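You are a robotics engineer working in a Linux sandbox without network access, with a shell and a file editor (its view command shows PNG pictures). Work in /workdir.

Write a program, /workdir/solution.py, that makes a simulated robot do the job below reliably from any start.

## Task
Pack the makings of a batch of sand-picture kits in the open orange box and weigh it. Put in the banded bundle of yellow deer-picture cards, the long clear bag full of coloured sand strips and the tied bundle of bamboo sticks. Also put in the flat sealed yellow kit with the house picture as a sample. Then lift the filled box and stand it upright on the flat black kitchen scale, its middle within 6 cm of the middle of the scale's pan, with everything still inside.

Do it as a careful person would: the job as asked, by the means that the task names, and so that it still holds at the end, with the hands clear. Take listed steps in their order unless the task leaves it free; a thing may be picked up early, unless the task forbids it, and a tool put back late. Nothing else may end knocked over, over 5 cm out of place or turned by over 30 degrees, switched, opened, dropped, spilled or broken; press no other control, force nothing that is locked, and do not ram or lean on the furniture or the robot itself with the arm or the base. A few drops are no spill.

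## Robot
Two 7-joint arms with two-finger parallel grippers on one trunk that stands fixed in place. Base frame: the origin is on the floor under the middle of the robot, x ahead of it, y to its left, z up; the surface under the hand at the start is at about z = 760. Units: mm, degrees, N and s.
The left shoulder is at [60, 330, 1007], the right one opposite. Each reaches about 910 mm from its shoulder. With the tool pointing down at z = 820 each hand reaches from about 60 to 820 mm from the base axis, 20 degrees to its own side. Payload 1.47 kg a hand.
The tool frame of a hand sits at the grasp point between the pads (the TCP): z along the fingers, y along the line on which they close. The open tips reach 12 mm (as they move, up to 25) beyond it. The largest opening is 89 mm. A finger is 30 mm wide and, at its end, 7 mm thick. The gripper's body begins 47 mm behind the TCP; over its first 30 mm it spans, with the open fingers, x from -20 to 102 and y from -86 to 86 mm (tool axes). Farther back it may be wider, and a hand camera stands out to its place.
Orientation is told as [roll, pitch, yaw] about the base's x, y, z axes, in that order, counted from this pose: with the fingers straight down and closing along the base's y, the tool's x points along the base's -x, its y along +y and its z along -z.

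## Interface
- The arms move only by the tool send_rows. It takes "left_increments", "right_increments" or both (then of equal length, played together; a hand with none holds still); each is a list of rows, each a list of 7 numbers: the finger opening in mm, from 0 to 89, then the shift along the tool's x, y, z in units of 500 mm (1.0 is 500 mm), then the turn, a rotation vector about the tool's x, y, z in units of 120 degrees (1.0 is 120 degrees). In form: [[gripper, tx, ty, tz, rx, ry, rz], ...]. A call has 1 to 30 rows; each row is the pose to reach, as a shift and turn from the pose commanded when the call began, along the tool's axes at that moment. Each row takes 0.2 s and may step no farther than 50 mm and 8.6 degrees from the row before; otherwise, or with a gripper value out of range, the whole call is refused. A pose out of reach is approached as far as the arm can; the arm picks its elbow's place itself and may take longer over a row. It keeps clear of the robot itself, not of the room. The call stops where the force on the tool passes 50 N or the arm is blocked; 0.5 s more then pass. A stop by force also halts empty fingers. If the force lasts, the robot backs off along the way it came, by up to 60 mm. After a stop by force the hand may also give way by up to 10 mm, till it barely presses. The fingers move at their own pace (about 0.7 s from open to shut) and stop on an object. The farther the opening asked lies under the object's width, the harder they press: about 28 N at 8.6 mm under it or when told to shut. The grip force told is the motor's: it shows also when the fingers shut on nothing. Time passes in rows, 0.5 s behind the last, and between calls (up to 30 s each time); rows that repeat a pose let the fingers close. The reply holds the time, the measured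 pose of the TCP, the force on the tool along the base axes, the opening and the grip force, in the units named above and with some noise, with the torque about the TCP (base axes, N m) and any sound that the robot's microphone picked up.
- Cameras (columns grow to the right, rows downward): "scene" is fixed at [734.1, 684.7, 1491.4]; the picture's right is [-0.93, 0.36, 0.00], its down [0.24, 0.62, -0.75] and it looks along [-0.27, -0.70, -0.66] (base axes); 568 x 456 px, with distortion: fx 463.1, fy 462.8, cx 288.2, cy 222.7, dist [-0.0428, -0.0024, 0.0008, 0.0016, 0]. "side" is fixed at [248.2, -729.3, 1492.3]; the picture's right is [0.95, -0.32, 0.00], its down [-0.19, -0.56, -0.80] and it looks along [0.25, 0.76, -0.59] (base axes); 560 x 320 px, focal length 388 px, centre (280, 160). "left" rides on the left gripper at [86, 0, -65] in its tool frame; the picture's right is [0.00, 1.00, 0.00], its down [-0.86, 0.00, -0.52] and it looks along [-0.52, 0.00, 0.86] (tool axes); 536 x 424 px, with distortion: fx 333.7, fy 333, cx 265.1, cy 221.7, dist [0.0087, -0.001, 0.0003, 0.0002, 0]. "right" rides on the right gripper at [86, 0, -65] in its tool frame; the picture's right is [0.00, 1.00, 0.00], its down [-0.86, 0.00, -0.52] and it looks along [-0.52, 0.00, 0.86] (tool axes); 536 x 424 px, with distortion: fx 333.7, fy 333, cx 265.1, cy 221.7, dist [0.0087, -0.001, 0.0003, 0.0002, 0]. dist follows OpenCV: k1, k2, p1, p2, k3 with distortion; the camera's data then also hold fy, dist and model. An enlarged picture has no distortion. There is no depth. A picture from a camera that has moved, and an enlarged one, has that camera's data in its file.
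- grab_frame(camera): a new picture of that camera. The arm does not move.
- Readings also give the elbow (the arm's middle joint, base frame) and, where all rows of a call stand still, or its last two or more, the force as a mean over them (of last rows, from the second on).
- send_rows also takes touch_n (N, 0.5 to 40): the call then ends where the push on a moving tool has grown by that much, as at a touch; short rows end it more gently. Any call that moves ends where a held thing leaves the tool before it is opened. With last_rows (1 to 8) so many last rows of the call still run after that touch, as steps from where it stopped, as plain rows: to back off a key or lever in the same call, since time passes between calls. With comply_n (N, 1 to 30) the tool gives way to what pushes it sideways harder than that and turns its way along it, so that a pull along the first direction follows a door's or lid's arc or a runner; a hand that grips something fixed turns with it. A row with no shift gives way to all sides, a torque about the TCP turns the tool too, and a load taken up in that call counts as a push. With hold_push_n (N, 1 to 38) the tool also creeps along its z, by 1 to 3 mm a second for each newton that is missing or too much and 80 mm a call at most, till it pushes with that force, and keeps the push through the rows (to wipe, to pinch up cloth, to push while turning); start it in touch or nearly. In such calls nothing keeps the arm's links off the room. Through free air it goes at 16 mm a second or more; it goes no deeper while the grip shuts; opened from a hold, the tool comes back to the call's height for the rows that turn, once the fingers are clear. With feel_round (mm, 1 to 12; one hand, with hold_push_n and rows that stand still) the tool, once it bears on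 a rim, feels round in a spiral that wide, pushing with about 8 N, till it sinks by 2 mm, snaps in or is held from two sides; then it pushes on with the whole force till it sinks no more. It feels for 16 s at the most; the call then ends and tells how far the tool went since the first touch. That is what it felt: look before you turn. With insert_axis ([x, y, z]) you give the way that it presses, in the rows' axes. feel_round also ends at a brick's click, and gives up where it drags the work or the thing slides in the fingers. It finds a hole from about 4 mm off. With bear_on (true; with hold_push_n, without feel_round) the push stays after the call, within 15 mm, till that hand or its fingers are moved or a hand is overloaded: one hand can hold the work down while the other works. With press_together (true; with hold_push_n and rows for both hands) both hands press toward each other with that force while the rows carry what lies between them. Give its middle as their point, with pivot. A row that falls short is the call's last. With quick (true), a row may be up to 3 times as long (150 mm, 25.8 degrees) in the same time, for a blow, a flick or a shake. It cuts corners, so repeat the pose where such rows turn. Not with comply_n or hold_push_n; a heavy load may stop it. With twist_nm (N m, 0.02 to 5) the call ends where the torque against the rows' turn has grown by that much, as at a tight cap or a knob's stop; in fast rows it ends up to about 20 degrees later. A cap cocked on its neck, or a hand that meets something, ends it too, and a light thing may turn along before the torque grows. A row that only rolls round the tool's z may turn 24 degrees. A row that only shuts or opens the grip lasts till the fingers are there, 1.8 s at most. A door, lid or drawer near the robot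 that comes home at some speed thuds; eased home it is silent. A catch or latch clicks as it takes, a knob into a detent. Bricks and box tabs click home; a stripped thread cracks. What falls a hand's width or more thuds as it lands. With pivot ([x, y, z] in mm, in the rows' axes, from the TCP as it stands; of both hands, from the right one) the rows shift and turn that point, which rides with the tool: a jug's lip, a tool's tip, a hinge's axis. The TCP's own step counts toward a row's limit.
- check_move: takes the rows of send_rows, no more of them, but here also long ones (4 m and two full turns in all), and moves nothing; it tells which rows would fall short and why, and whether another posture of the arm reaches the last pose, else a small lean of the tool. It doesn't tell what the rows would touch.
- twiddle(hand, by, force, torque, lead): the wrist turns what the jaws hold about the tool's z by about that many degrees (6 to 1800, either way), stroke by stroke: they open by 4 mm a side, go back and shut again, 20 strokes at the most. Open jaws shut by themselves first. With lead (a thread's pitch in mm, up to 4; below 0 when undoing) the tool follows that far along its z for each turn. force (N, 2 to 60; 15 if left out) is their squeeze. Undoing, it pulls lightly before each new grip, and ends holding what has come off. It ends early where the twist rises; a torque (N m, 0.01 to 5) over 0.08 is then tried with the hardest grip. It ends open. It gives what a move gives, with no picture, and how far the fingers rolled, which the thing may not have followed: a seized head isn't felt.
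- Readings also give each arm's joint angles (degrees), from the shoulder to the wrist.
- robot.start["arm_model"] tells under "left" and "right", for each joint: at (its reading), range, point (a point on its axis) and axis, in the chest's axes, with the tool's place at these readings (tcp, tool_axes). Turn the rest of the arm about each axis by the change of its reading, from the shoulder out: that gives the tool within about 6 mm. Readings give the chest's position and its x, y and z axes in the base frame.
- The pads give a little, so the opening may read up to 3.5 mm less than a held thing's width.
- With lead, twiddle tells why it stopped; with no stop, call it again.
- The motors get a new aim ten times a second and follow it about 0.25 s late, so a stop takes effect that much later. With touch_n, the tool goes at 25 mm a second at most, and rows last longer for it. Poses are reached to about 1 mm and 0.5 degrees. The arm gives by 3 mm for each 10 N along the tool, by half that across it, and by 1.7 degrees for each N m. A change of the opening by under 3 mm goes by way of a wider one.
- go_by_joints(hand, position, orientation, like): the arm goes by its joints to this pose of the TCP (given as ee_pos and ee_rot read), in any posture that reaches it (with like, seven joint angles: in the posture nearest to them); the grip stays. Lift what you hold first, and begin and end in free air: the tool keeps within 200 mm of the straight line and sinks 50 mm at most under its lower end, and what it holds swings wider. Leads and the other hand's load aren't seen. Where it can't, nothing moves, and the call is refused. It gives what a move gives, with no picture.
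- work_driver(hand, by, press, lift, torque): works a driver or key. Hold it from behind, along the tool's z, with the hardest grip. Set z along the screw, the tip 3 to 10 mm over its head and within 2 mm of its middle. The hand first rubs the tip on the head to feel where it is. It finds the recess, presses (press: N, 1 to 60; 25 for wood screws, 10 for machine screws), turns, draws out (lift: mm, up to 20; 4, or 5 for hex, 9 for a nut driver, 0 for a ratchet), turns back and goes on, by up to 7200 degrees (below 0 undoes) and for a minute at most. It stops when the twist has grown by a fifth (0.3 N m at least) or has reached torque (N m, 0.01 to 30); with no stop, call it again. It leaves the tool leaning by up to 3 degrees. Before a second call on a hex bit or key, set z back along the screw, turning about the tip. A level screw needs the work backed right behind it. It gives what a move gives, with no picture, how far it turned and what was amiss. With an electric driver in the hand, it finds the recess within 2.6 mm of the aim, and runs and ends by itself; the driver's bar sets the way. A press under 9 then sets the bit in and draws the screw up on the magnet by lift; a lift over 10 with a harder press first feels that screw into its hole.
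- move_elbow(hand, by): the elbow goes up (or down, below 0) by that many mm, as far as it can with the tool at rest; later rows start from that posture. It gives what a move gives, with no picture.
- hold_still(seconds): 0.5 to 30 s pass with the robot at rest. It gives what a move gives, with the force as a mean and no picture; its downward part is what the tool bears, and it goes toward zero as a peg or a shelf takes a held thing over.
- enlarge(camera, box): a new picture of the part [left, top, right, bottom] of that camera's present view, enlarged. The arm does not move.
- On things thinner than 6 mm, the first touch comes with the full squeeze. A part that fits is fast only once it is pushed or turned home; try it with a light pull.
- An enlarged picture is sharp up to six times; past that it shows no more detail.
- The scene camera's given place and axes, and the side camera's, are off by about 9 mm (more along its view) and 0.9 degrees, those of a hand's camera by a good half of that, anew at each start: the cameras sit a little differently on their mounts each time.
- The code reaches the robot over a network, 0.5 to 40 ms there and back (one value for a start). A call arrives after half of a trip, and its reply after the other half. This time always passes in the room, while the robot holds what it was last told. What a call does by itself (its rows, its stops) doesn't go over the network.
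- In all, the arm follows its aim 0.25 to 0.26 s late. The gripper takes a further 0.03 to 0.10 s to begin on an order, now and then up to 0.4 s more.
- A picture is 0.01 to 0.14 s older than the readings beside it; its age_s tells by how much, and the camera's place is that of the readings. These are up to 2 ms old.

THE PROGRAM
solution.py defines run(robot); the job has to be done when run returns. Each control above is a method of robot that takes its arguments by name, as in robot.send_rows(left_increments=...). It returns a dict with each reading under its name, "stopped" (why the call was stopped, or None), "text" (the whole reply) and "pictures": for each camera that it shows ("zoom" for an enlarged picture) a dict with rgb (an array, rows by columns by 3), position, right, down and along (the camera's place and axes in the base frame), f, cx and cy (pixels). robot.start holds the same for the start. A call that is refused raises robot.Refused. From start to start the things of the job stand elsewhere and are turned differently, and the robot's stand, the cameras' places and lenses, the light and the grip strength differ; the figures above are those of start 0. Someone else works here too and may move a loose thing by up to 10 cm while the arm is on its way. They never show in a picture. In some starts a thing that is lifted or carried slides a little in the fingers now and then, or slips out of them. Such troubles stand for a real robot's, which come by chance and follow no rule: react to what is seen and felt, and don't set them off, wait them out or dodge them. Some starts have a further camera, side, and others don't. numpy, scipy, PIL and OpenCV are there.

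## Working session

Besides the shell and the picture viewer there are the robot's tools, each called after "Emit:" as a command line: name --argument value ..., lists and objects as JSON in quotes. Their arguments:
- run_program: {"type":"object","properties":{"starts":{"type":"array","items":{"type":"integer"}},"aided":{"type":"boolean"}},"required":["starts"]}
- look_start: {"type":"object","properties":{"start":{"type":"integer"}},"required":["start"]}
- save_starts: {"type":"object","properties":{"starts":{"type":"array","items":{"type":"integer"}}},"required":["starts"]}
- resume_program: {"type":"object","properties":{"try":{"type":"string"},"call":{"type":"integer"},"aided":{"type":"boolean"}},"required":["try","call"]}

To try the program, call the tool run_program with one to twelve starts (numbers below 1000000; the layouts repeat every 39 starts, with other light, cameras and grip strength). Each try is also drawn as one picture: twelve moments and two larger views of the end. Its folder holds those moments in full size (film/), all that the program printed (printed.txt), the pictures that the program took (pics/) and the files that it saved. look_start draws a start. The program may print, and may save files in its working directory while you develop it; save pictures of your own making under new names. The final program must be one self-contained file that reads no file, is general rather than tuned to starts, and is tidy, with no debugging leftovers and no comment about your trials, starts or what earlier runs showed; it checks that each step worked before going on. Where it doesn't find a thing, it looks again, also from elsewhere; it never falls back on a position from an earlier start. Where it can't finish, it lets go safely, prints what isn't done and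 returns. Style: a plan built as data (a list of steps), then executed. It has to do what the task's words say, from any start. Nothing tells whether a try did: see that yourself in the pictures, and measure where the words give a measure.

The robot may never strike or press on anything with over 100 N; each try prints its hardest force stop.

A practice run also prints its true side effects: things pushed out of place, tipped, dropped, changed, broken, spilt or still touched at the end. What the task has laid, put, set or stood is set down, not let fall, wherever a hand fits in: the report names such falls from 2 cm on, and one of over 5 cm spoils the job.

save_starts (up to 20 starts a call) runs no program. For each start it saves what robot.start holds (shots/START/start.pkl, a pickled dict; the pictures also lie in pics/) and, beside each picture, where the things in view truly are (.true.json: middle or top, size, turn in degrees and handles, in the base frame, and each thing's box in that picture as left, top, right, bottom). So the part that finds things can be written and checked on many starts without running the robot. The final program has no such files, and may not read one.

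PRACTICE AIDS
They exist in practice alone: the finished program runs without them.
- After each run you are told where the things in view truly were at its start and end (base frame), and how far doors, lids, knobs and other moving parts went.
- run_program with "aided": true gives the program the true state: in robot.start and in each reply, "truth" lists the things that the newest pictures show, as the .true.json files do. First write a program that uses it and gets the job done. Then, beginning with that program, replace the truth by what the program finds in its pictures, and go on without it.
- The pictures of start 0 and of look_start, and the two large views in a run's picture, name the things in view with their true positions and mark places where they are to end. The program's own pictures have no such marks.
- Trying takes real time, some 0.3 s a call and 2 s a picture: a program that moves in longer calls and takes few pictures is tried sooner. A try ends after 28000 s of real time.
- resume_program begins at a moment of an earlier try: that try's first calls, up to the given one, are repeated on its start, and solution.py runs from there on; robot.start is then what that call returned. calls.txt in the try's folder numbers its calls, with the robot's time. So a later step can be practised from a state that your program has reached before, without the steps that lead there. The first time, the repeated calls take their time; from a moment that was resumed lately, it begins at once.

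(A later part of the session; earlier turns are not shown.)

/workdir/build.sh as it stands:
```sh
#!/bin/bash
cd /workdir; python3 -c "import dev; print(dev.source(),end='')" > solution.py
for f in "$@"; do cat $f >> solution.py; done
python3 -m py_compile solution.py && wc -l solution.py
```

```bash
cd /workdir && cat src/d_camera.py src/e_finding.py
```

```text
# ---------------------------------------------------------------- cameras

CAMERA_AT = np.array([86.0, 0.0, -65.0])
CAMERA_SLANT = 31.2


def view_pose(hand, target, reach, twist=None, lean=0.0, towards=0.0):
    """A tool pose whose camera sees a point from this far, as near as may be to the wished direction.

    The line of sight leans from the vertical by lean, towards the heading towards.
    """
    wished = lean * np.array([np.cos(np.radians(towards)), np.sin(np.radians(towards))])
    aim = inv(shift(*CAMERA_AT) @ turn("y", -CAMERA_SLANT + 7) @ shift(z=reach))

    def tools(p):
        return shift(*target) @ turn("y", -p[:, 0]) @ turn("x", p[:, 1]) @ turn("z", p[:, 2]) @ DOWN @ aim

    def score(p):
        tool = tools(p)
        margin = np.minimum(comfort(hand, tool), tool[:, 2, 3] - SAFE + 20)
        value = np.minimum(margin, 20) - 0.2 * np.linalg.norm(p[:, :2] - wished, axis=-1) - 0.3 * np.maximum(slant(tool) - 32, 0)
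        return value if twist is None else value - 0.05 * np.abs(wrap(p[:, 2] - twist))

    return tools(search(score, [(-60, 60), (-60, 60), (-180, 180)], 1500, 6)[0][None])[0]


def table_colour(rgb):
    """The colour of the near-white table top in a picture."""
    pixels = cv2.blur(rgb, (3, 3))[::4, ::4].reshape(-1, 3)
    pale = pixels[(pixels.min(-1) > 0.78 * pixels.max(-1)) & (pixels.max(-1) < 252) & (pixels.max(-1) > 70)]
    if len(pale) < 300:
        return np.full(3, 200.0, np.float32)
    brightness = pale.sum(-1)
    return np.median(pale[brightness >= np.median(brightness)], 0)


class View:
    """A picture, freed of distortion and colour cast, with the pose of its camera (z along the view)."""

    def __init__(self, picture):
        self.told = np.eye(4)
        self.told[:3] = np.column_stack([picture[key] for key in ("right", "down", "along", "position")])
        self.pose = self.told
        self.focal = picture["f"]
        self.centre = np.array([picture["cx"], picture["cy"]])
        lens = np.array([[self.focal, 0, self.centre[0]], [0, picture.get("fy", self.focal), self.centre[1]], [0, 0, 1]])
        ideal = lens.copy()
        ideal[1, 1] = self.focal
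        rgb = np.asarray(picture["rgb"], np.uint8)
        self.shape = rgb.shape[:2]
        maps = cv2.initUndistortRectifyMap(lens, np.array(picture.get("dist", [0.0] * 5), float), None, ideal,
                                           self.shape[::-1], cv2.CV_32FC1)
        rgb = cv2.remap(rgb, *maps, cv2.INTER_CUBIC, borderMode=cv2.BORDER_REPLICATE).astype(np.float32)
        self.rgb = rgb * (200 / table_colour(rgb))
        self.hue, self.saturation, self.value = cv2.split(cv2.cvtColor(cv2.GaussianBlur(self.rgb, (0, 0), 0.7), cv2.COLOR_RGB2HSV))
        self.clear = np.zeros(self.shape, np.uint8)
        self.clear[3:-3, 3:-3] = 1
        self.box = self.opening = np.zeros(self.shape, np.uint8)

    @property
    def eye(self):
        return self.pose[:3, 3]

    @cached_property
    def bare_table(self):
        pale = ((self.saturation < 0.14) & (self.value > 90)).astype(np.float32)
        return cv2.blur(pale, (19, 19)) > 0.93

    @cached_property
    def speckled(self):
        """Where the picture has fine light and dark marks, as neither a plain face nor an edge has."""
        grey = cv2.GaussianBlur(self.rgb[..., 1], (0, 0), 0.5)
        marks = np.minimum(*(cv2.blur(cv2.morphologyEx(grey, kind, disc(2)), (5, 5))
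                             for kind in (cv2.MORPH_TOPHAT, cv2.MORPH_BLACKHAT)))
        return marks > 1.0 + 2 * np.median(marks)

    def project(self, points):
        local = (points - self.eye) @ self.pose[:3, :3]
        return self.centre + self.focal * local[..., :2] / np.maximum(local[..., 2:], 10.0)

    def slopes(self, pixels):
        flat = (np.asarray(pixels, float) - self.centre) / self.focal
        return np.concatenate([flat, np.ones_like(flat[..., :1])], -1)

    def at_height(self, pixels, height):
        rays = self.slopes(pixels) @ self.pose[:3, :3].T
        return self.eye + rays * (height - self.eye[2]) / np.minimum(rays[..., 2:], -0.02)

    def silhouette(self, points):
        mask = np.zeros(self.shape, np.uint8)
        pixels = np.clip(self.project(points), -5000, 5000)
        return cv2.fillConvexPoly(mask, cv2.convexHull(np.round(pixels).astype(np.int32)), 1)

    def hide(self, parts):
        """Mark what these convex parts, given by points, may cover."""
        for points in parts:
            ahead = points[(points - self.eye) @ self.pose[:3, 2] > 25]
            if len(ahead) > 2:
                self.clear[cv2.dilate(self.silhouette(ahead), np.ones((21, 21))) > 0] = 0

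    def mark_box(self, box):
        """Note where the box and its opening are in the picture."""
        self.box = cv2.dilate(self.silhouette(apply(box.pose, SHAPE["box"][:, :3])), disc(3))
        self.opening = self.silhouette(apply(box.pose, ring(*2 * BOX_INSIDE - 4, 18, box.size[2] / 2)[:, :3]))

    def flatten(self, image, plane, half, step):
        """The image as it falls on a plane: rows run along the plane's y and columns along its x."""
        x, y = np.meshgrid(*(np.arange(-h, h + step / 2, step) for h in half))
        points = apply(plane, np.stack([x, y, 0 * x], -1))
        pixels = self.project(points).astype(np.float32)
        return cv2.remap(image, pixels[..., 0], pixels[..., 1], cv2.INTER_LINEAR), points


def matches(first, second, step=1.25, half=11, reach=14):
    """Pixels at which two views show the same small patch near the table."""
    middle = (first.at_height(first.centre, TABLE) + second.at_height(second.centre, TABLE)) / 2
    flats, usable = [], True
    for view in (first, second):
        grey, points = view.flatten(view.rgb.mean(-1), shift(*middle), (380, 380), step)
        flats.append(cv2.GaussianBlur(grey, (0, 0), 1.2) - cv2.GaussianBlur(grey, (0, 0), 6.0))
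        usable = usable & (view.flatten(view.clear, shift(*middle), (380, 380), step)[0] > 0)
    room = 2 * (half + reach) + 1
    usable = cv2.erode(usable.astype(np.uint8), np.ones((room, room)), borderValue=0)
    spots = cv2.goodFeaturesToTrack(flats[0], 150, 0.005, 8, mask=usable, blockSize=7)
    pairs = []
    for x, y in ([] if spots is None else spots[:, 0].astype(int)):
        patch = flats[0][y - half:y + half + 1, x - half:x + half + 1]
        around = flats[1][y - half - reach:y + half + reach + 1, x - half - reach:x + half + reach + 1]
        likeness = cv2.matchTemplate(around, patch, cv2.TM_CCOEFF_NORMED)
        _, best, _, (u, v) = cv2.minMaxLoc(likeness)
        if best < 0.85 or not 0 < min(u, v) <= max(u, v) < 2 * reach:
            continue
        peak = likeness[v - 1:v + 2, u - 1:u + 2]
        slope = np.array([peak[1, 2] - peak[1, 0], peak[2, 1] - peak[0, 1]]) / 2
        cross = (peak[2, 2] + peak[0, 0] - peak[0, 2] - peak[2, 0]) / 4
        bend = np.array([[peak[1, 2] + peak[1, 0] - 2 * best, cross], [cross, peak[2, 1] + peak[0, 1] - 2 * best]])
        sharpest, bluntest = np.linalg.eigvalsh(bend)
        if bluntest < min(-0.015, 0.3 * sharpest):
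            moved = np.append(np.array([u, v]) - reach - np.linalg.solve(bend, slope), 0) * step
            pairs.append([first.project(points[y, x]), second.project(points[y, x] + moved)])
    return np.array(pairs).reshape(-1, 2, 2)


def softened(misses, scale):
    """Residuals that grow only slowly beyond the scale, so that outliers weigh little."""
    return np.sign(misses) * np.sqrt(np.log1p((misses / scale) ** 2))


def calibrate(views):
    """How a hand's camera really sits on its mount, or None if the views have too little in common.

    Rays to the same patch have to meet, and for a patch of bare table they meet at the table's height.
    """
    ends, bare = [[], []], []
    for i, first in enumerate(views):
        for second in views[i + 1:]:
            pairs = matches(first, second)
            bare += [first.bare_table[round(y), round(x)] for x, y in pairs[:, 0]]
            for side, view in enumerate((first, second)):
                ends[side] += [(view.told, slope) for slope in view.slopes(pairs[:, side])]
    if len(bare) < 40:
        return None
    ends = [[np.array(part) for part in zip(*side)] for side in ends]

    def mount(p):
        return shift(*p[:3]) @ spin(p[3:])

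    def differences(p):
        """Between the two rays to each patch: in where they meet the table, and in how they lean."""
        found = []
        for told, slopes in ends:
            poses = told @ mount(p)
            rays = np.einsum("nij,nj->ni", poses[:, :3, :3], slopes)
            lean = rays[:, :2] / rays[:, 2:]
            found.append(np.array([poses[:, :2, 3] + lean * (TABLE - poses[:, 2:3, 3]), lean]))
        return found[1] - found[0]

    def misses(p, parallax, scale):
        apart = differences(p)[0]
        doubt = np.hypot(1, np.where(bare, 0.0, 150.0) * np.linalg.norm(parallax, axis=-1))
        along = np.sum(apart * unit(parallax), -1) / doubt
        across = np.sum(apart[:, ::-1] * [1, -1] * unit(parallax), -1)
        return np.concatenate([softened(along, scale), softened(across, scale), p / [4, 4, 4, 0.5, 0.5, 0.5]])

    p = np.zeros(6)
    for scale in (6.0, 2.0, 1.0, 0.5):
        p = least_squares(misses, p, args=(differences(p)[1], scale), x_scale=[1, 1, 1, 0.1, 0.1, 0.1]).x
    return mount(p)
# ---------------------------------------------------------------- finding the things

WORKSPACE = np.array([[230.0, -560.0], [940.0, 600.0]])
HOUSE = [[(-31, 5), (-6, 29), (25, 4), (-28, 4)], [(19, 4), (19, -29), (-28, -29)],
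         [(-23.6, -29), (-23.6, -7.6), (-11.6, -7.6), (-11.6, -29)],
         [(-4, -5), (12.4, -5), (12.4, -19), (-4, -19), (-4, -5)]]


def ring(length, width, radius, z, trust=1.0, x=0.0):
    """A level rectangle with round corners, as rows of x, y, z and how well this edge shows."""
    angles = np.radians(np.add.outer([0, 90, 180, 270], [0, 22.5, 45, 67.5, 90]))
    signs = np.array([[1, 1], [-1, 1], [-1, -1], [1, -1]])[:, None]
    flat = signs * [length / 2 - radius, width / 2 - radius] + radius * np.stack([np.cos(angles), np.sin(angles)], -1)
    return np.column_stack([flat.reshape(-1, 2) + [x, 0], np.full((20, 2), [z, trust])])


SHAPE = {                                # the coloured part of each thing
    "cards": np.vstack([ring(119, 78, 1, 9), ring(118, 78, 1, -7, 0.4)]),
    "bag": np.vstack([ring(149, 65, 3, 6), ring(141, 60, 3, -2, 0.5)]),
    "sticks": np.vstack([ring(28, 28, 14, 24), ring(22, 22, 11, -28)]),
    "kit": ring(117, 76, 1, -2.5, x=-4.0),
    "box": np.vstack([ring(249, 189, 26, 54.5), ring(249, 189, 26, 49), ring(219, 163, 20, -52, 0.1)]),
    "scale": np.vstack([ring(219, 169, 22, 6), ring(217, 167, 22, -4)]),
}


def hues(view, low, high, saturation, value=40):
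    return ((view.hue - low) % 360 < (high - low) % 360) & (view.saturation > saturation) & (view.value > value)


def pods(view):
    return hues(view, 335, 6, 0.25, 80) | hues(view, 100, 155, 0.22, 70) | hues(view, 205, 240, 0.25, 90)


def disc(radius):
    return cv2.getStructuringElement(cv2.MORPH_ELLIPSE, (2 * max(round(radius), 1) + 1,) * 2)


def colour_mask(view, name):
    if name == "box":
        return hues(view, 10, 31, 0.45, 55) | hues(view, 31, 42, 0.45, 190)
    if name == "scale":
        return (view.value < 64) & (view.saturation < 0.3)
    if name == "sticks":
        return np.where(view.box, hues(view, 15, 45, 0.45, 20) & view.speckled, hues(view, 24, 42, 0.35))
    if name == "bag":
        return pods(view)
    return hues(view, 49, 75, 0.18 if name == "kit" else 0.22, 70)


@dataclass
class Blob:
    """A patch of a thing's colour in a view, with the points of its convex outline that are real edge."""
    view: View
    clear: np.ndarray    # where the thing could show
    hull: np.ndarray
    edge: np.ndarray


def along(polygon):
    """Points a pixel apart round a polygon, and the index of the side that each lies on."""
    closed = np.vstack([polygon, polygon[:1]])
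    ends = np.concatenate([[0], np.cumsum(np.linalg.norm(np.diff(closed, axis=0), axis=1))])
    at = np.arange(0, ends[-1], max(1.0, ends[-1] / 3000))
    points = np.column_stack([np.interp(at, ends, closed[:, 0]), np.interp(at, ends, closed[:, 1])])
    return points, np.searchsorted(ends, at, "right") - 1


def sample(image, pixels):
    """The image at these pixels; 0 outside it."""
    x, y = np.round(pixels).astype(int).T
    inside = (x >= 0) & (y >= 0) & (x < image.shape[1]) & (y < image.shape[0])
    return np.where(inside, image[y * inside, x * inside], 0)


def blobs(view, name, inside=False):
    """Patches in the view, inside the box or outside it, that by colour, size and place may be this thing."""
    per_mm = view.focal / np.linalg.norm(view.at_height(view.centre, TABLE + 20) - view.eye)
    clear = view.clear if name == "box" else view.clear & (view.opening if inside else ~view.box)
    if name == "scale":
        clear = clear & ~cv2.dilate(view.box, disc(20 * per_mm))
    mask = colour_mask(view, name).astype(np.uint8) & clear
    if name == "bag":
        mask &= ~cv2.dilate(cv2.morphologyEx(mask, cv2.MORPH_OPEN, disc(17 * per_mm)), disc(4)) & 1
    solid = name in ("scale", "box") or (name == "sticks" and inside)
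    mask = cv2.morphologyEx(mask, cv2.MORPH_OPEN, disc(4 * per_mm if solid else 1))
    gap = {"cards": 14, "bag": 9}.get(name, 2)
    count, labels = cv2.connectedComponents(cv2.dilate(mask, disc(gap * per_mm)))
    if name == "bag":
        mask |= hues(view, 42, 56, 0.42, 90) & (labels > 0)
    away = cv2.distanceTransform(1 - mask, cv2.DIST_L2, 3)
    open_ground = cv2.erode(clear, disc(2))
    found = []
    for label in range(1, count):
        pixels = cv2.findNonZero(mask & (labels == label))
        if len(pixels) < 40:
            continue
        hull = cv2.convexHull(pixels)[:, 0].astype(float)
        flat = view.at_height(hull, TABLE + SIZE[name][2] * 0.7)[:, :2]
        share = cv2.contourArea(flat.astype(np.float32)) / np.prod(SIZE[name][:2])
        at_hand = np.all((WORKSPACE[0] < flat.mean(0)) & (flat.mean(0) < WORKSPACE[1]))
        if not (at_hand and 0.2 < share < (8 if name == "sticks" else 3.5)):
            continue
        edge = along(hull)[0]
        edge = edge[(sample(open_ground, edge) > 0) & (sample(away, edge) < (7 * per_mm if name == "bag" else 2))]
        if len(edge) > 20:
            found.append(Blob(view, clear, hull, edge))
    return found


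def shape_outline(view, name, pose):
    """The outline that a thing at this pose would have: corners, and how well each side shows."""
    pixels = view.project(apply(pose, SHAPE[name][:, :3]))
    order = cv2.convexHull(pixels.astype(np.float32), returnPoints=False)[:, 0]
    trust = SHAPE[name][order, 3]
    return pixels[order], np.minimum(trust, np.roll(trust, -1))


def edge_misses(blob, name, pose, every=1):
    """How many pixels each edge point lies outside that outline, and the trust in the side it is at."""
    polygon, trust = shape_outline(blob.view, name, pose)
    normals = unit((np.roll(polygon, -1, 0) - polygon)[:, ::-1] * [1, -1])
    beyond = blob.edge[::every] @ normals.T - np.sum(polygon * normals, -1) - 0.4
    return beyond.max(-1), trust[beyond.argmax(-1)]


def settle(name, seen, start, free=False):
    """The pose near start that best fits the blobs; it keeps its height and slant unless free."""
    def pose(p):
        p = np.concatenate([p, np.zeros(6 - len(p))])
        return shift(*(start[:3, 3] + p[[0, 1, 3]])) @ spin(p[[4, 5, 2]]) @ shift(*-start[:3, 3]) @ start

    def misses(p, scale):
        parts = [edge_misses(blob, name, pose(p), 1 + len(blob.edge) // 120) for blob in seen]
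        return np.concatenate([softened(miss, scale) * np.sqrt(trust) for miss, trust in parts] + [p / 30 / scale])

    p = np.zeros(6 if free else 3)
    for scale in (12.0, 3.0, 1.2):
        p = least_squares(lambda q: misses(q - 100, scale), p + 100, diff_step=5e-4, ftol=1e-3, max_nfev=25).x - 100
    return pose(p)


def agreement(blob, name, pose):
    """The shares of the whole outline and of its visible part that the blob bears out, less any excess."""
    view = blob.view
    miss, trust = edge_misses(blob, name, pose)
    per_mm = view.focal / np.linalg.norm(pose[:3, 3] - view.eye)
    slack = 1.0 + per_mm * {"bag": 2.5, "sticks": 3.0}.get(name, 1.2)
    borne = np.sum(trust * (np.abs(miss) < slack)) - 2 * np.sum(trust * (miss > 2.5 * slack))
    polygon, sides = shape_outline(view, name, pose)
    points, side = along(polygon)
    return borne / sides[side].sum(), borne / (np.sum(sides[side] * sample(blob.clear, points)) + 10)


def guesses(blob, name, height):
    """Rough poses for a level thing with its middle at this height that shows as the blob, perhaps in part."""
    if name == "sticks":
        flat = blob.view.at_height(blob.hull, height)
        return [shift(*(flat.min(0) + flat.max(0)) / 2)]
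    flat = blob.view.at_height(blob.edge, height + SIZE[name][2] * 0.35)[:, :2]
    middle, extent, angle = cv2.minAreaRect(flat.astype(np.float32))
    poses = []
    for quarter in (0, 1):
        spare = (np.ptp(SHAPE[name][:, :2], axis=0) - np.roll(extent, quarter)) / 2
        offsets = [[0.0] if abs(s) < 6 else [-s, s] for s in spare]
        poses += [shift(*middle, height) @ turn("z", angle + 90 * quarter) @ shift(x, y) for x, y in product(*offsets)]
    return sorted(poses, key=lambda pose: np.mean(np.abs(softened(edge_misses(blob, name, pose)[0], 5.0))))


def patch(view, image, pose, half):
    """The mean of an image over a rectangle on a plane, and None if the rectangle is mostly hidden."""
    clear = view.flatten(view.clear, pose, half, 1.5)[0] > 0
    return view.flatten(image.astype(np.float32), pose, half, 1.5)[0][clear].mean() if clear.mean() > 0.4 else None


def house_contrast(view, pose):
    """How much darker than beside them the kit is where the lines of the house picture belong."""
    lines = np.vstack([polyline(line, 2.0) for line in HOUSE])
    face = view.flatten(view.value, pose @ shift(z=-1.5), (50, 40), 0.5)[0]
    ridges = cv2.morphologyEx(face, cv2.MORPH_BLACKHAT, disc(7)) / (np.median(face) + 1)
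    spots = (lines + [50, 40]) / 0.5
    return max(np.median(sample(ridges, spots + [x, y])) for x in range(-4, 5) for y in range(-4, 5))


def recognise(view, name, pose):
    """The pose the right way round, if what lies there bears this thing's marks; else None."""
    ways = [pose, pose @ shift(2 * SHAPE[name][:, 0].mean()) @ turn("z", 180)]
    top = shift(z=SIZE[name][2] / 2)
    if name == "kit":
        contrasts = [house_contrast(view, way) for way in ways]
        best = ways[int(np.argmax(contrasts))]
        strip = patch(view, pods(view), best @ shift(*KIT_STRIP) @ top, (8, 26))
        return best if max(contrasts) > max(0.05, 2 * min(contrasts)) and (strip is None or strip > 0.15) else None
    if name == "scale":
        lights = [patch(view, view.value > 100, way @ shift(-86) @ top, (11, 28)) or 0.0 for way in ways]
        return ways[int(np.argmax(lights))] if max(lights) > min(lights) + 0.4 else None
    if name == "cards":
        band = patch(view, colour_mask(view, name), pose @ top, (6, 30))
        return pose if band is not None and band < 0.3 else None
    if name == "bag":
        return pose if (patch(view, pods(view), pose @ top, (70, 30)) or 0.0) > 0.2 else None
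    return pose


def spot(view, name, prior=None):
    """A thing that lies on the table, or as at the prior pose, from one view.

    Gives its pose and the shares of its whole and of its visible outline that were seen.
    """
    best = (None, 0.0, 0.0)
    for blob in blobs(view, name):
        for start in ([] if prior is None else [prior]) + guesses(blob, name, TABLE + SIZE[name][2] / 2)[:3]:
            pose = settle(name, [blob], start)
            whole, visible = agreement(blob, name, pose)
            if visible > 0.4 and whole > best[1] + 0.05:
                pose = recognise(view, name, pose)
                best = best if pose is None else (pose, whole, visible)
            if visible > 0.85:
                break
    return best


def meeting_point(seen):
    """The point nearest to the lines of sight through the middles of the blobs."""
    rays = [unit(blob.view.pose[:3, :3] @ blob.view.slopes(along(blob.hull)[0].mean(0))) for blob in seen]
    across = [np.eye(3) - np.outer(ray, ray) for ray in rays]
    return np.linalg.solve(sum(across) + 1e-6 * np.eye(3), sum(a @ blob.view.eye for a, blob in zip(across, seen)))


def resolve(views, name, near, inside):
    """How a thing near a point lies, whichever way that is, from views from several sides.

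    Gives its pose, the share of its visible outline that was seen, and whether it bears the thing's marks.
    """
    seen = [min(found, key=lambda blob: np.linalg.norm(blob.hull.mean(0) - blob.view.project(near)))
            for found in (blobs(view, name, inside) for view in views) if found]
    if len(seen) < 2:
        return None, 0.0, False
    middle = meeting_point(seen)
    middle[2] = np.clip(middle[2], TABLE + SIZE[name].min() / 2, TABLE + 130)
    _, extent, angle = cv2.minAreaRect(seen[0].view.at_height(seen[0].hull, middle[2])[:, :2].astype(np.float32))
    lengthwise = shift(*middle) @ turn("z", angle + 90 * (extent[1] > extent[0]))
    if name == "sticks":
        starts = [lengthwise @ turn("y", tilt) for tilt in (0, 90, -90)]
    else:
        starts = guesses(seen[0], name, middle[2])[:2] + [lengthwise @ turn("x", tilt) for tilt in (45, -45)]
        starts += [lengthwise @ turn("z", quarter) @ turn("y", tilt) for quarter in (0, 90) for tilt in (40, -40)]

    def borne_out(pose):
        return np.mean([agreement(blob, name, pose)[1] for blob in seen])

    pose = max((settle(name, seen, start, free=True) for start in starts), key=borne_out)
    if pose[2, 2] < 0:
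        pose = pose @ turn("x", 180)
    if slant(pose) < (12 if name == "sticks" else 4):
        resting = TABLE + SIZE[name][2] / 2
        height = resting if pose[2, 3] < resting + 6 else pose[2, 3]
        pose = settle(name, seen, shift(*pose[:2, 3], height) @ turn("z", heading(pose)))
    marked = [way for way in (recognise(blob.view, name, pose) for blob in seen) if way is not None]
    shares = sorted(agreement(blob, name, pose)[1] for blob in seen)
    return (marked or [pose])[0], np.mean(shares[-2:]), bool(marked)


def area_in_box(view, name):
    """How many square mm of the thing's colour show in the box."""
    mask = colour_mask(view, name).astype(np.uint8) & view.opening & view.clear
    mask = cv2.morphologyEx(mask, cv2.MORPH_OPEN, disc(2))
    return mask.sum() * ((view.eye[2] - TABLE - 30) / view.focal) ** 2
```

```bash
cd /workdir && cat src/f_scout.py; cat devlog.py devlog2.py rep.py ed.py; ls runs
```

```text
# ---------------------------------------------------------------- keeping track of the things

ITEMS = tuple(step.thing for step in PACKING)
SURVEY_VIEWS = [                         # for the left hand: x, y, reach, twist, lean, towards
    (720, 280, 520, 40, 15, 0), (640, 40, 560, 85, 10, 0), (430, 90, 420, 150, 0, 0),
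    (470, 330, 450, 220, 22, 90), (560, 150, 480, 290, 18, -60),
]
SEARCH_SPOTS = [(430, 200), (430, -200), (430, 0), (680, 320), (680, -350), (430, 440), (430, -440), (860, 150), (860, -150)]


def other_hand(hand):
    return HANDS[1 - HANDS.index(hand)]


def nearer_hand(point):
    return "left" if point[1] > 0 else "right"


class Scout:
    """Looks with the hands' cameras and remembers where the things are."""

    def __init__(self, robot, arms):
        self.robot, self.arms = robot, arms
        self.mounts = {hand: np.eye(4) for hand in HANDS}
        self.things = {}                             # the things on the table whose place is known
        self.packed = {}                             # the frames of those in the box, in the box's frame
        self.last = {}                               # the frame at which each was last, as near as known
        self.shown = dict.fromkeys(ITEMS, 0.0)       # the area of each colour in the box before the next goes in

    def contents(self):
        return [Thing(name, self.last["box"] @ frame) for name, frame in self.packed.items()]

    def others(self, name):
        """What lies on the table besides the box and the named thing."""
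        return [thing for thing in self.things.values() if thing.name not in (name, "box")]

    def record(self, thing):
        """Remember where a thing was seen. The box looks alike from both ends, so it counts as turned least."""
        if thing.name == "box" and "box" in self.last and abs(wrap(heading(thing.frame) - heading(self.last["box"]))) > 90:
            thing = Thing("box", thing.frame @ turn("z", 180))
        self.put(thing)

    def put(self, thing):
        self.things[thing.name], self.last[thing.name] = thing, thing.frame
        self.packed.pop(thing.name, None)

    def put_in_box(self, thing):
        self.forget(thing.name, thing.frame)
        self.packed[thing.name] = inv(self.last["box"]) @ thing.frame

    def forget(self, name, last=None):
        self.things.pop(name, None)
        if last is not None:
            self.last[name] = last

    def picture(self, hand):
        view = View(self.robot.grab_frame(camera=hand)["pictures"][hand])
        view.pose = view.told @ self.mounts[hand]
        view.hide(self.arms.parts(hand)[:4] + self.arms.parts(other_hand(hand)))
        if "box" in self.things:
            view.mark_box(self.things["box"])
        return view

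    def look_at(self, hand, point, reach, twist=None, lean=0.0, towards=0.0):
        pose = view_pose(hand, point, reach, twist, lean, towards)
        if distance(pose, self.arms.pose(other_hand(hand))) < 330:
            self.arms.park(other_hand(hand))
        self.arms.go(hand, pose)
        return self.picture(hand)

    def sight(self, view, name, least=0.6):
        """A thing as this view shows it, if it shows enough of it."""
        known = self.things.get(name)
        pose, whole, visible = spot(view, name, known and known.frame)
        return Thing(name, pose) if visible > least and whole > least - 0.2 else None

    def survey(self):
        """Look the table over with both hands, which also shows how their cameras sit."""
        views = []
        for hand in HANDS:
            side = SIDE[hand]
            self.arms.park(other_hand(hand))
            self.arms.park(hand)
            taken = [self.look_at(hand, (x, side * y, TABLE), reach, side * twist, lean, side * towards)
                     for x, y, reach, twist, lean, towards in SURVEY_VIEWS]
            mount = calibrate(taken)
            if mount is None:
                raise Trouble(f"the {hand} camera's pictures do not match each other")
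            self.mounts[hand] = mount
            for view in taken:
                view.pose = view.told @ mount
            views += taken
        for name in ("box", "scale") + ITEMS:
            pose, whole, _ = max((spot(view, name) for view in views), key=lambda found: found[1])
            if whole > (0.55 if name == "scale" else 0.7):
                self.record(Thing(name, pose))
            elif name not in ITEMS:
                self.find(name)
            for view in views if name == "box" else []:
                view.mark_box(self.things["box"])

    def inspect(self, hand, name, reach, twist=None):
        """Look at a thing from close by, until it is in the middle of the view and stays there."""
        for _ in range(4):
            known = self.things[name]
            view = self.look_at(hand, known.middle, reach, twist)
            seen = self.sight(view, name)
            if seen is None:
                self.forget(name)
                raise Trouble(f"the {name} is not seen where it was")
            self.record(seen)
            if distance(seen.pose, known.pose) < 12:
                return view
        raise Trouble(f"the {name} does not come to rest")

    def notice(self, view, names):
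        """Bring up to date those of the named things that a view shows well."""
        for name in names:
            seen = self.sight(view, name, 0.85)
            if seen:
                self.record(seen)

    def look_into_box(self, hand):
        if "box" not in self.things:
            self.find("box")
        view = self.inspect(hand, "box", 390)
        view.mark_box(self.things["box"])
        return view

    def examine(self, name, near, inside=False):
        """Look at what may be a thing from three sides."""
        hand, lean = nearer_hand(near), 14 if inside else 24
        reach = 440 if name in ("box", "scale") else 330
        out = bearing(hand, shift(*near))
        views = [self.look_at(hand, near, reach, out + 180, *side) for side in ((0, 0), (lean, out + 60), (lean, out - 60))]
        return resolve(views, name, near, inside)

    def find_in_box(self, name):
        """The thing, if more of its colour shows in the box than before."""
        view = self.look_into_box(nearer_hand(self.last["box"][:3, 3]))
        if area_in_box(view, name) < self.shown[name] + 0.15 * np.prod(SIZE[name][:2]):
            return None
        found = blobs(view, name, inside=True)
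        if not found:
            return None
        blob = max(found, key=lambda blob: cv2.contourArea(blob.hull.astype(np.float32)))
        rough = guesses(blob, name, self.things["box"].bottom + 30)[0]
        pose, borne_out, _ = self.examine(name, rough[:3, 3], inside=True)
        return Thing(name, pose if borne_out > 0.25 else rough)

    def find_outside(self, name):
        """The thing, searched for where it was last and then all over the table."""
        start, tried = self.last[name][:2, 3] if name in self.last else HANDY, []
        for x, y in [start] + sorted(SEARCH_SPOTS, key=lambda place: np.linalg.norm(place - start)):
            view = self.look_at(nearer_hand((x, y)), (x, y, TABLE), 520 if name in ("box", "scale") else 450)
            places = [view.at_height(blob.hull, TABLE + SIZE[name][2] / 2).mean(0) for blob in blobs(view, name)]
            for place in sorted(places, key=lambda place: np.linalg.norm(place[:2] - start)):
                if all(np.linalg.norm(place[:2] - old[:2]) > 25 for old in tried):
                    tried.append(place)
                    pose, borne_out, marked = self.examine(name, place)
                    if marked and borne_out > 0.45:
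                        return Thing(name, pose)
        return None

    def find(self, name):
        """Search for a thing whose place is not known."""
        thing = (self.find_in_box(name) if name in ITEMS else None) or self.find_outside(name)
        if thing is None:
            raise Impasse(f"the {name} is nowhere to be seen")
        if name in ITEMS and thing.lies_in(self.things["box"]):
            self.put_in_box(thing)
        else:
            self.record(thing)

    def post(self, hand):
        """Station a hand aside to watch the box; gives its view."""
        return self.look_at(hand, self.things["box"].middle, 580, None, 48, -SIDE[hand] * 62)

    def box_has_moved(self, before, now):
        """Compare two views of the watching hand, where both are clear, and follow the box if it has moved."""
        box, views = self.things["box"], [copy(before), copy(now)]
        for view in views:
            view.clear = before.clear & now.clear
        old, new = (self.sight(view, "box", 0.4) for view in views)
        if new is None:
            return False
        old, slack = (old, 5) if old and distance(old.pose, box.pose) < 15 else (box, 12)
        twist = wrap(heading(new.pose) - heading(old.pose), 180)
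        if distance(new.pose, old.pose) < slack and abs(twist) < slack * 0.6:
            return False
        self.record(Thing("box", shift(*(new.middle - old.middle)) @ box.pose @ turn("z", twist)))
        return True

    def stays_put(self, hand, thing):
        """Whether a hand that hovers over a thing sees it where it was."""
        pose = spot(self.picture(hand), thing.name, thing.frame)[0]
        if pose is None:
            return False
        twist = 0 if thing.name == "sticks" else wrap(heading(pose) - heading(thing.frame), 180)
        return distance(pose, thing.frame) < 6 and abs(twist) < 4

# ================= development harness =================
import pickle as _pk
_NAMES={'card bundle':'cards','bag of sand strips':'bag','stick bundle':'sticks','stiff sealed kit':'kit','orange delivery box':'box','kitchen scale pan':'scale'}
class _Spy:
    def __init__(s,robot):
        s._r=robot; s.start=robot.start; s.Refused=robot.Refused; s.T={}; s.log=open('log.txt','w'); s.n=0; s.last=dict(robot.start); s.shots=[]; s._upd(robot.start)
    def _upd(s,o):
        ch=[]
        seen=set()
        for t in o.get('truth') or []:
            n=_NAMES.get(t['name'])
            if not n or (n=='kit' and t['centre'][0]>870 and t['centre'][1]<-80 and t['yaw']==0 and t['centre'][2]==768): continue
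            v=(t.get('centre') or t.get('top'),t['yaw'],t.get('tilt',0),t.get('foot_top_z'))
            old=s.T.get(n)
            if old is None or np.abs(np.array(old[0])-v[0]).max()>1.5 or abs(wrap(old[1]-v[1]))>1.5 or abs(old[2]-v[2])>1.5:
                ch.append(f"{n}{[int(x) for x in v[0]]}y{v[1]:.0f}t{v[2]}".replace(' ',''))
            s.T[n]=v
        return ch
    def __getattr__(s,name):
        def f(**kw):
            o=getattr(s._r,name)(**kw); s.n+=1
            ch=s._upd(o)
            if 'left_ee_pos' in o: s.last.update(o)
            hs=[h for h in HANDS if h+'_increments' in kw or kw.get('hand')==h]
            line=f"{s.n} {name[:5]} "
            if name in('send_rows','go_by_joints'):
                for h in hs:
                    line+=f"t{o['t']} {h[0]} n{len(kw.get(h+'_increments',[]))} {'touch ' if 'touch_n' in kw else ''}{o[h+'_ee_pos']} {o[h+'_ee_rot']} F{o[h+'_wrist_force']} w{o[h+'_grip_width']} f{o[h+'_finger_force']} q{[int(q) for q in o[h+'_joint angles']]}".replace(', ',',')
                if o['stopped']: line+=' STOP '+o['stopped'][:75]
                extra=[l for l in o['text'].split('\n') if not l.startswith(('t:','left_','right_','chest','stopped','left joints','right joints'))]
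                if extra: line+=' | '+' | '.join(extra)[:200]
            elif name=='check_move': line+=o['text'][:200]
            elif name in('grab_frame','enlarge'):
                line+=kw['camera']
                s.shots.append(dict(n=s.n,cam=kw['camera'],truth=dict(s.T),read={k:v for k,v in s.last.items() if k.startswith(('left_','right_'))}))
                _pk.dump(s.shots,open('shots.pkl','wb'))
            s.log.write(line+(' >> '+' '.join(ch) if ch else '')+'\n'); s.log.flush()
            return o
        return f
    def _thing(s,n):
        c,yaw,tilt,_=s.T[n]
        if n=='scale': return Thing(n,shift(c[0],c[1],769)@turn('z',yaw+90)@shift(-18),SIZE[n])
        return Thing(n,shift(*c)@turn('z',yaw+(90 if n=='bag' else 0)),SIZE[n])
_print=print
_spy=[None]
def print(*a,**k):
    if _spy[0]: _spy[0].log.write('# '+' '.join(str(x) for x in a)+'\n'); _spy[0].log.flush()
_run=run
def run(robot):
    _spy[0]=_Spy(robot); _run(_spy[0])
# extra dev logging
def _wrap_log(cls,name,fmt):
    old=getattr(cls,name)
    def f(self,*a,**k):
        r=old(self,*a,**k)
        try:
            s=fmt(self,a,r)
            if s: _spy[0].log.write('  ~ '+s+'\n'); _spy[0].log.flush()
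        except Exception as e: _spy[0].log.write(f'  ~ logerr {name} {e}\n')
        return r
    setattr(cls,name,f)
def _th(t): return 'None' if t is None else f"{t.name}{t.middle.round(1).tolist()} h{heading(t.pose):.0f} s{slant(t.frame):.0f}"
_wrap_log(Scout,'record',lambda s,a,r:'record '+_th(a[0]))
_wrap_log(Scout,'examine',lambda s,a,r:f"examine {a[0]} {np.round(a[1])} -> {_th(None if r[0] is None else Thing(a[0],r[0]))} {r[1]:.2f} {r[2]}")
_wrap_log(Scout,'stays_put',lambda s,a,r:f"stays_put {r}")
_wrap_log(Scout,'box_has_moved',lambda s,a,r:f"box_has_moved {r}")
_wrap_log(Scout,'find_in_box',lambda s,a,r:f"find_in_box {_th(r)} shown { {k:int(v) for k,v in s.shown.items()} }")
_wrap_log(Job,'choose_grasp',lambda s,a,r:f"grasp {r[0].hand} score {r[0].score:.1f} at {r[0].tool[:3,3].round()} pitch {slant(r[0].tool):.0f} place {r[1][:3,3].round()} h{heading(r[1]):.0f} lean {slant(r[1]):.0f}")
_wrap_log(Arms,'lower',lambda s,a,r:f"lower high {r:.1f}")
_spot=spot
def spot(view,name,prior=None):
    r=_spot(view,name,prior)
    if prior is not None and _spy[0]: _spy[0].log.write(f"  ~ spot {name} {r[1]:.2f} {r[2]:.2f} {'' if r[0] is None else r[0][:3,3].round(1)}\n")
    return r
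_pic=Scout.picture
def _picture(self,hand):
    v=_pic(self,hand); sh=_spy[0].shots[-1]; sh['mount']=self.mounts[hand]; sh['things']={n:t.frame for n,t in self.things.items()}
    _pk.dump(_spy[0].shots,open('shots.pkl','wb')); return v
Scout.picture=_picture
import sys,glob,re,os
for d in sorted(glob.glob('/workdir/runs/'+sys.argv[1]+'_*'),key=lambda d:int(d.split('start')[1])):
    L=open(d+'/log.txt').read().split('\n')
    ev=[re.sub(r'# Trying to .*?: ','',l)[:70] for l in L if l.startswith('# Trying')]+[l for l in L if l.startswith('# Not')]
    hi=[l.split()[-1] for l in L if 'lower high' in l]
    tl=[int(x) for l in L for x in re.findall(r'box\[[^\]]*\]y-?\d+t(\d+)',l)]
    print(os.path.basename(d),'hi',' '.join(hi),'| tilt',max(tl or [0]),'| sp0',sum('stays_put False' in l for l in L),'bm',sum('box_has_moved True' in l for l in L),'|','; '.join(ev))
def sub(f,*pairs):
    s=open(f).read()
    for a,b in pairs:
        assert a in s,(f,a)
        s=s.replace(a,b)
    open(f,'w').write(s)
def between(f,a,b,new):
    s=open(f).read(); i=s.index(a); j=s.index(b,i) if b else len(s); open(f,'w').write(s[:i]+new+s[j:])
A,B,C,D,E,F,G=['/workdir/src/'+n+'.py' for n in 'a_geometry b_planning c_motion d_camera e_finding f_scout g_job'.split()]
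003_start0
004_start3
005_start3
006_start3
007_start9
008_start9
009_start9
010_start2
010_start3
010_start4
010_start6
010_start7
010_start9
011_start10
011_start11
011_start12
011_start14
011_start15
011_start16
011_start3
011_start9
012_start11
012_start2
013_start14
013_start15
014_start0
014_start1
014_start13
014_start17
014_start20
014_start23
014_start27
014_start29
014_start32
014_start5
015_start0
015_start1
015_start17
015_start5
016_start1
016_start10
016_start16
016_start2
016_start3
016_start9
017_start40
017_start41
017_start42
017_start43
017_start44
017_start45
017_start46
017_start47
017_start48
017_start49
017_start50
017_start51
```

```bash
cd /workdir && ./build.sh && tail -15 solution.py
```

```text
1689 solution.py
                scout.record(Thing(name, pose))
                raise Trouble(f"the {name} lies outside the box")


def run(robot):
    job = Job(robot)
    for _ in range(ROUNDS):
        for step in PLAN:
            if not job.is_done(step) and all(map(job.is_done, step.needs)):
                job.attempt(step)
    for hand in HANDS:
        job.arms.park(hand)
    for step in PLAN:
        if not job.is_done(step):
            print("Not done:", step.words)
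```

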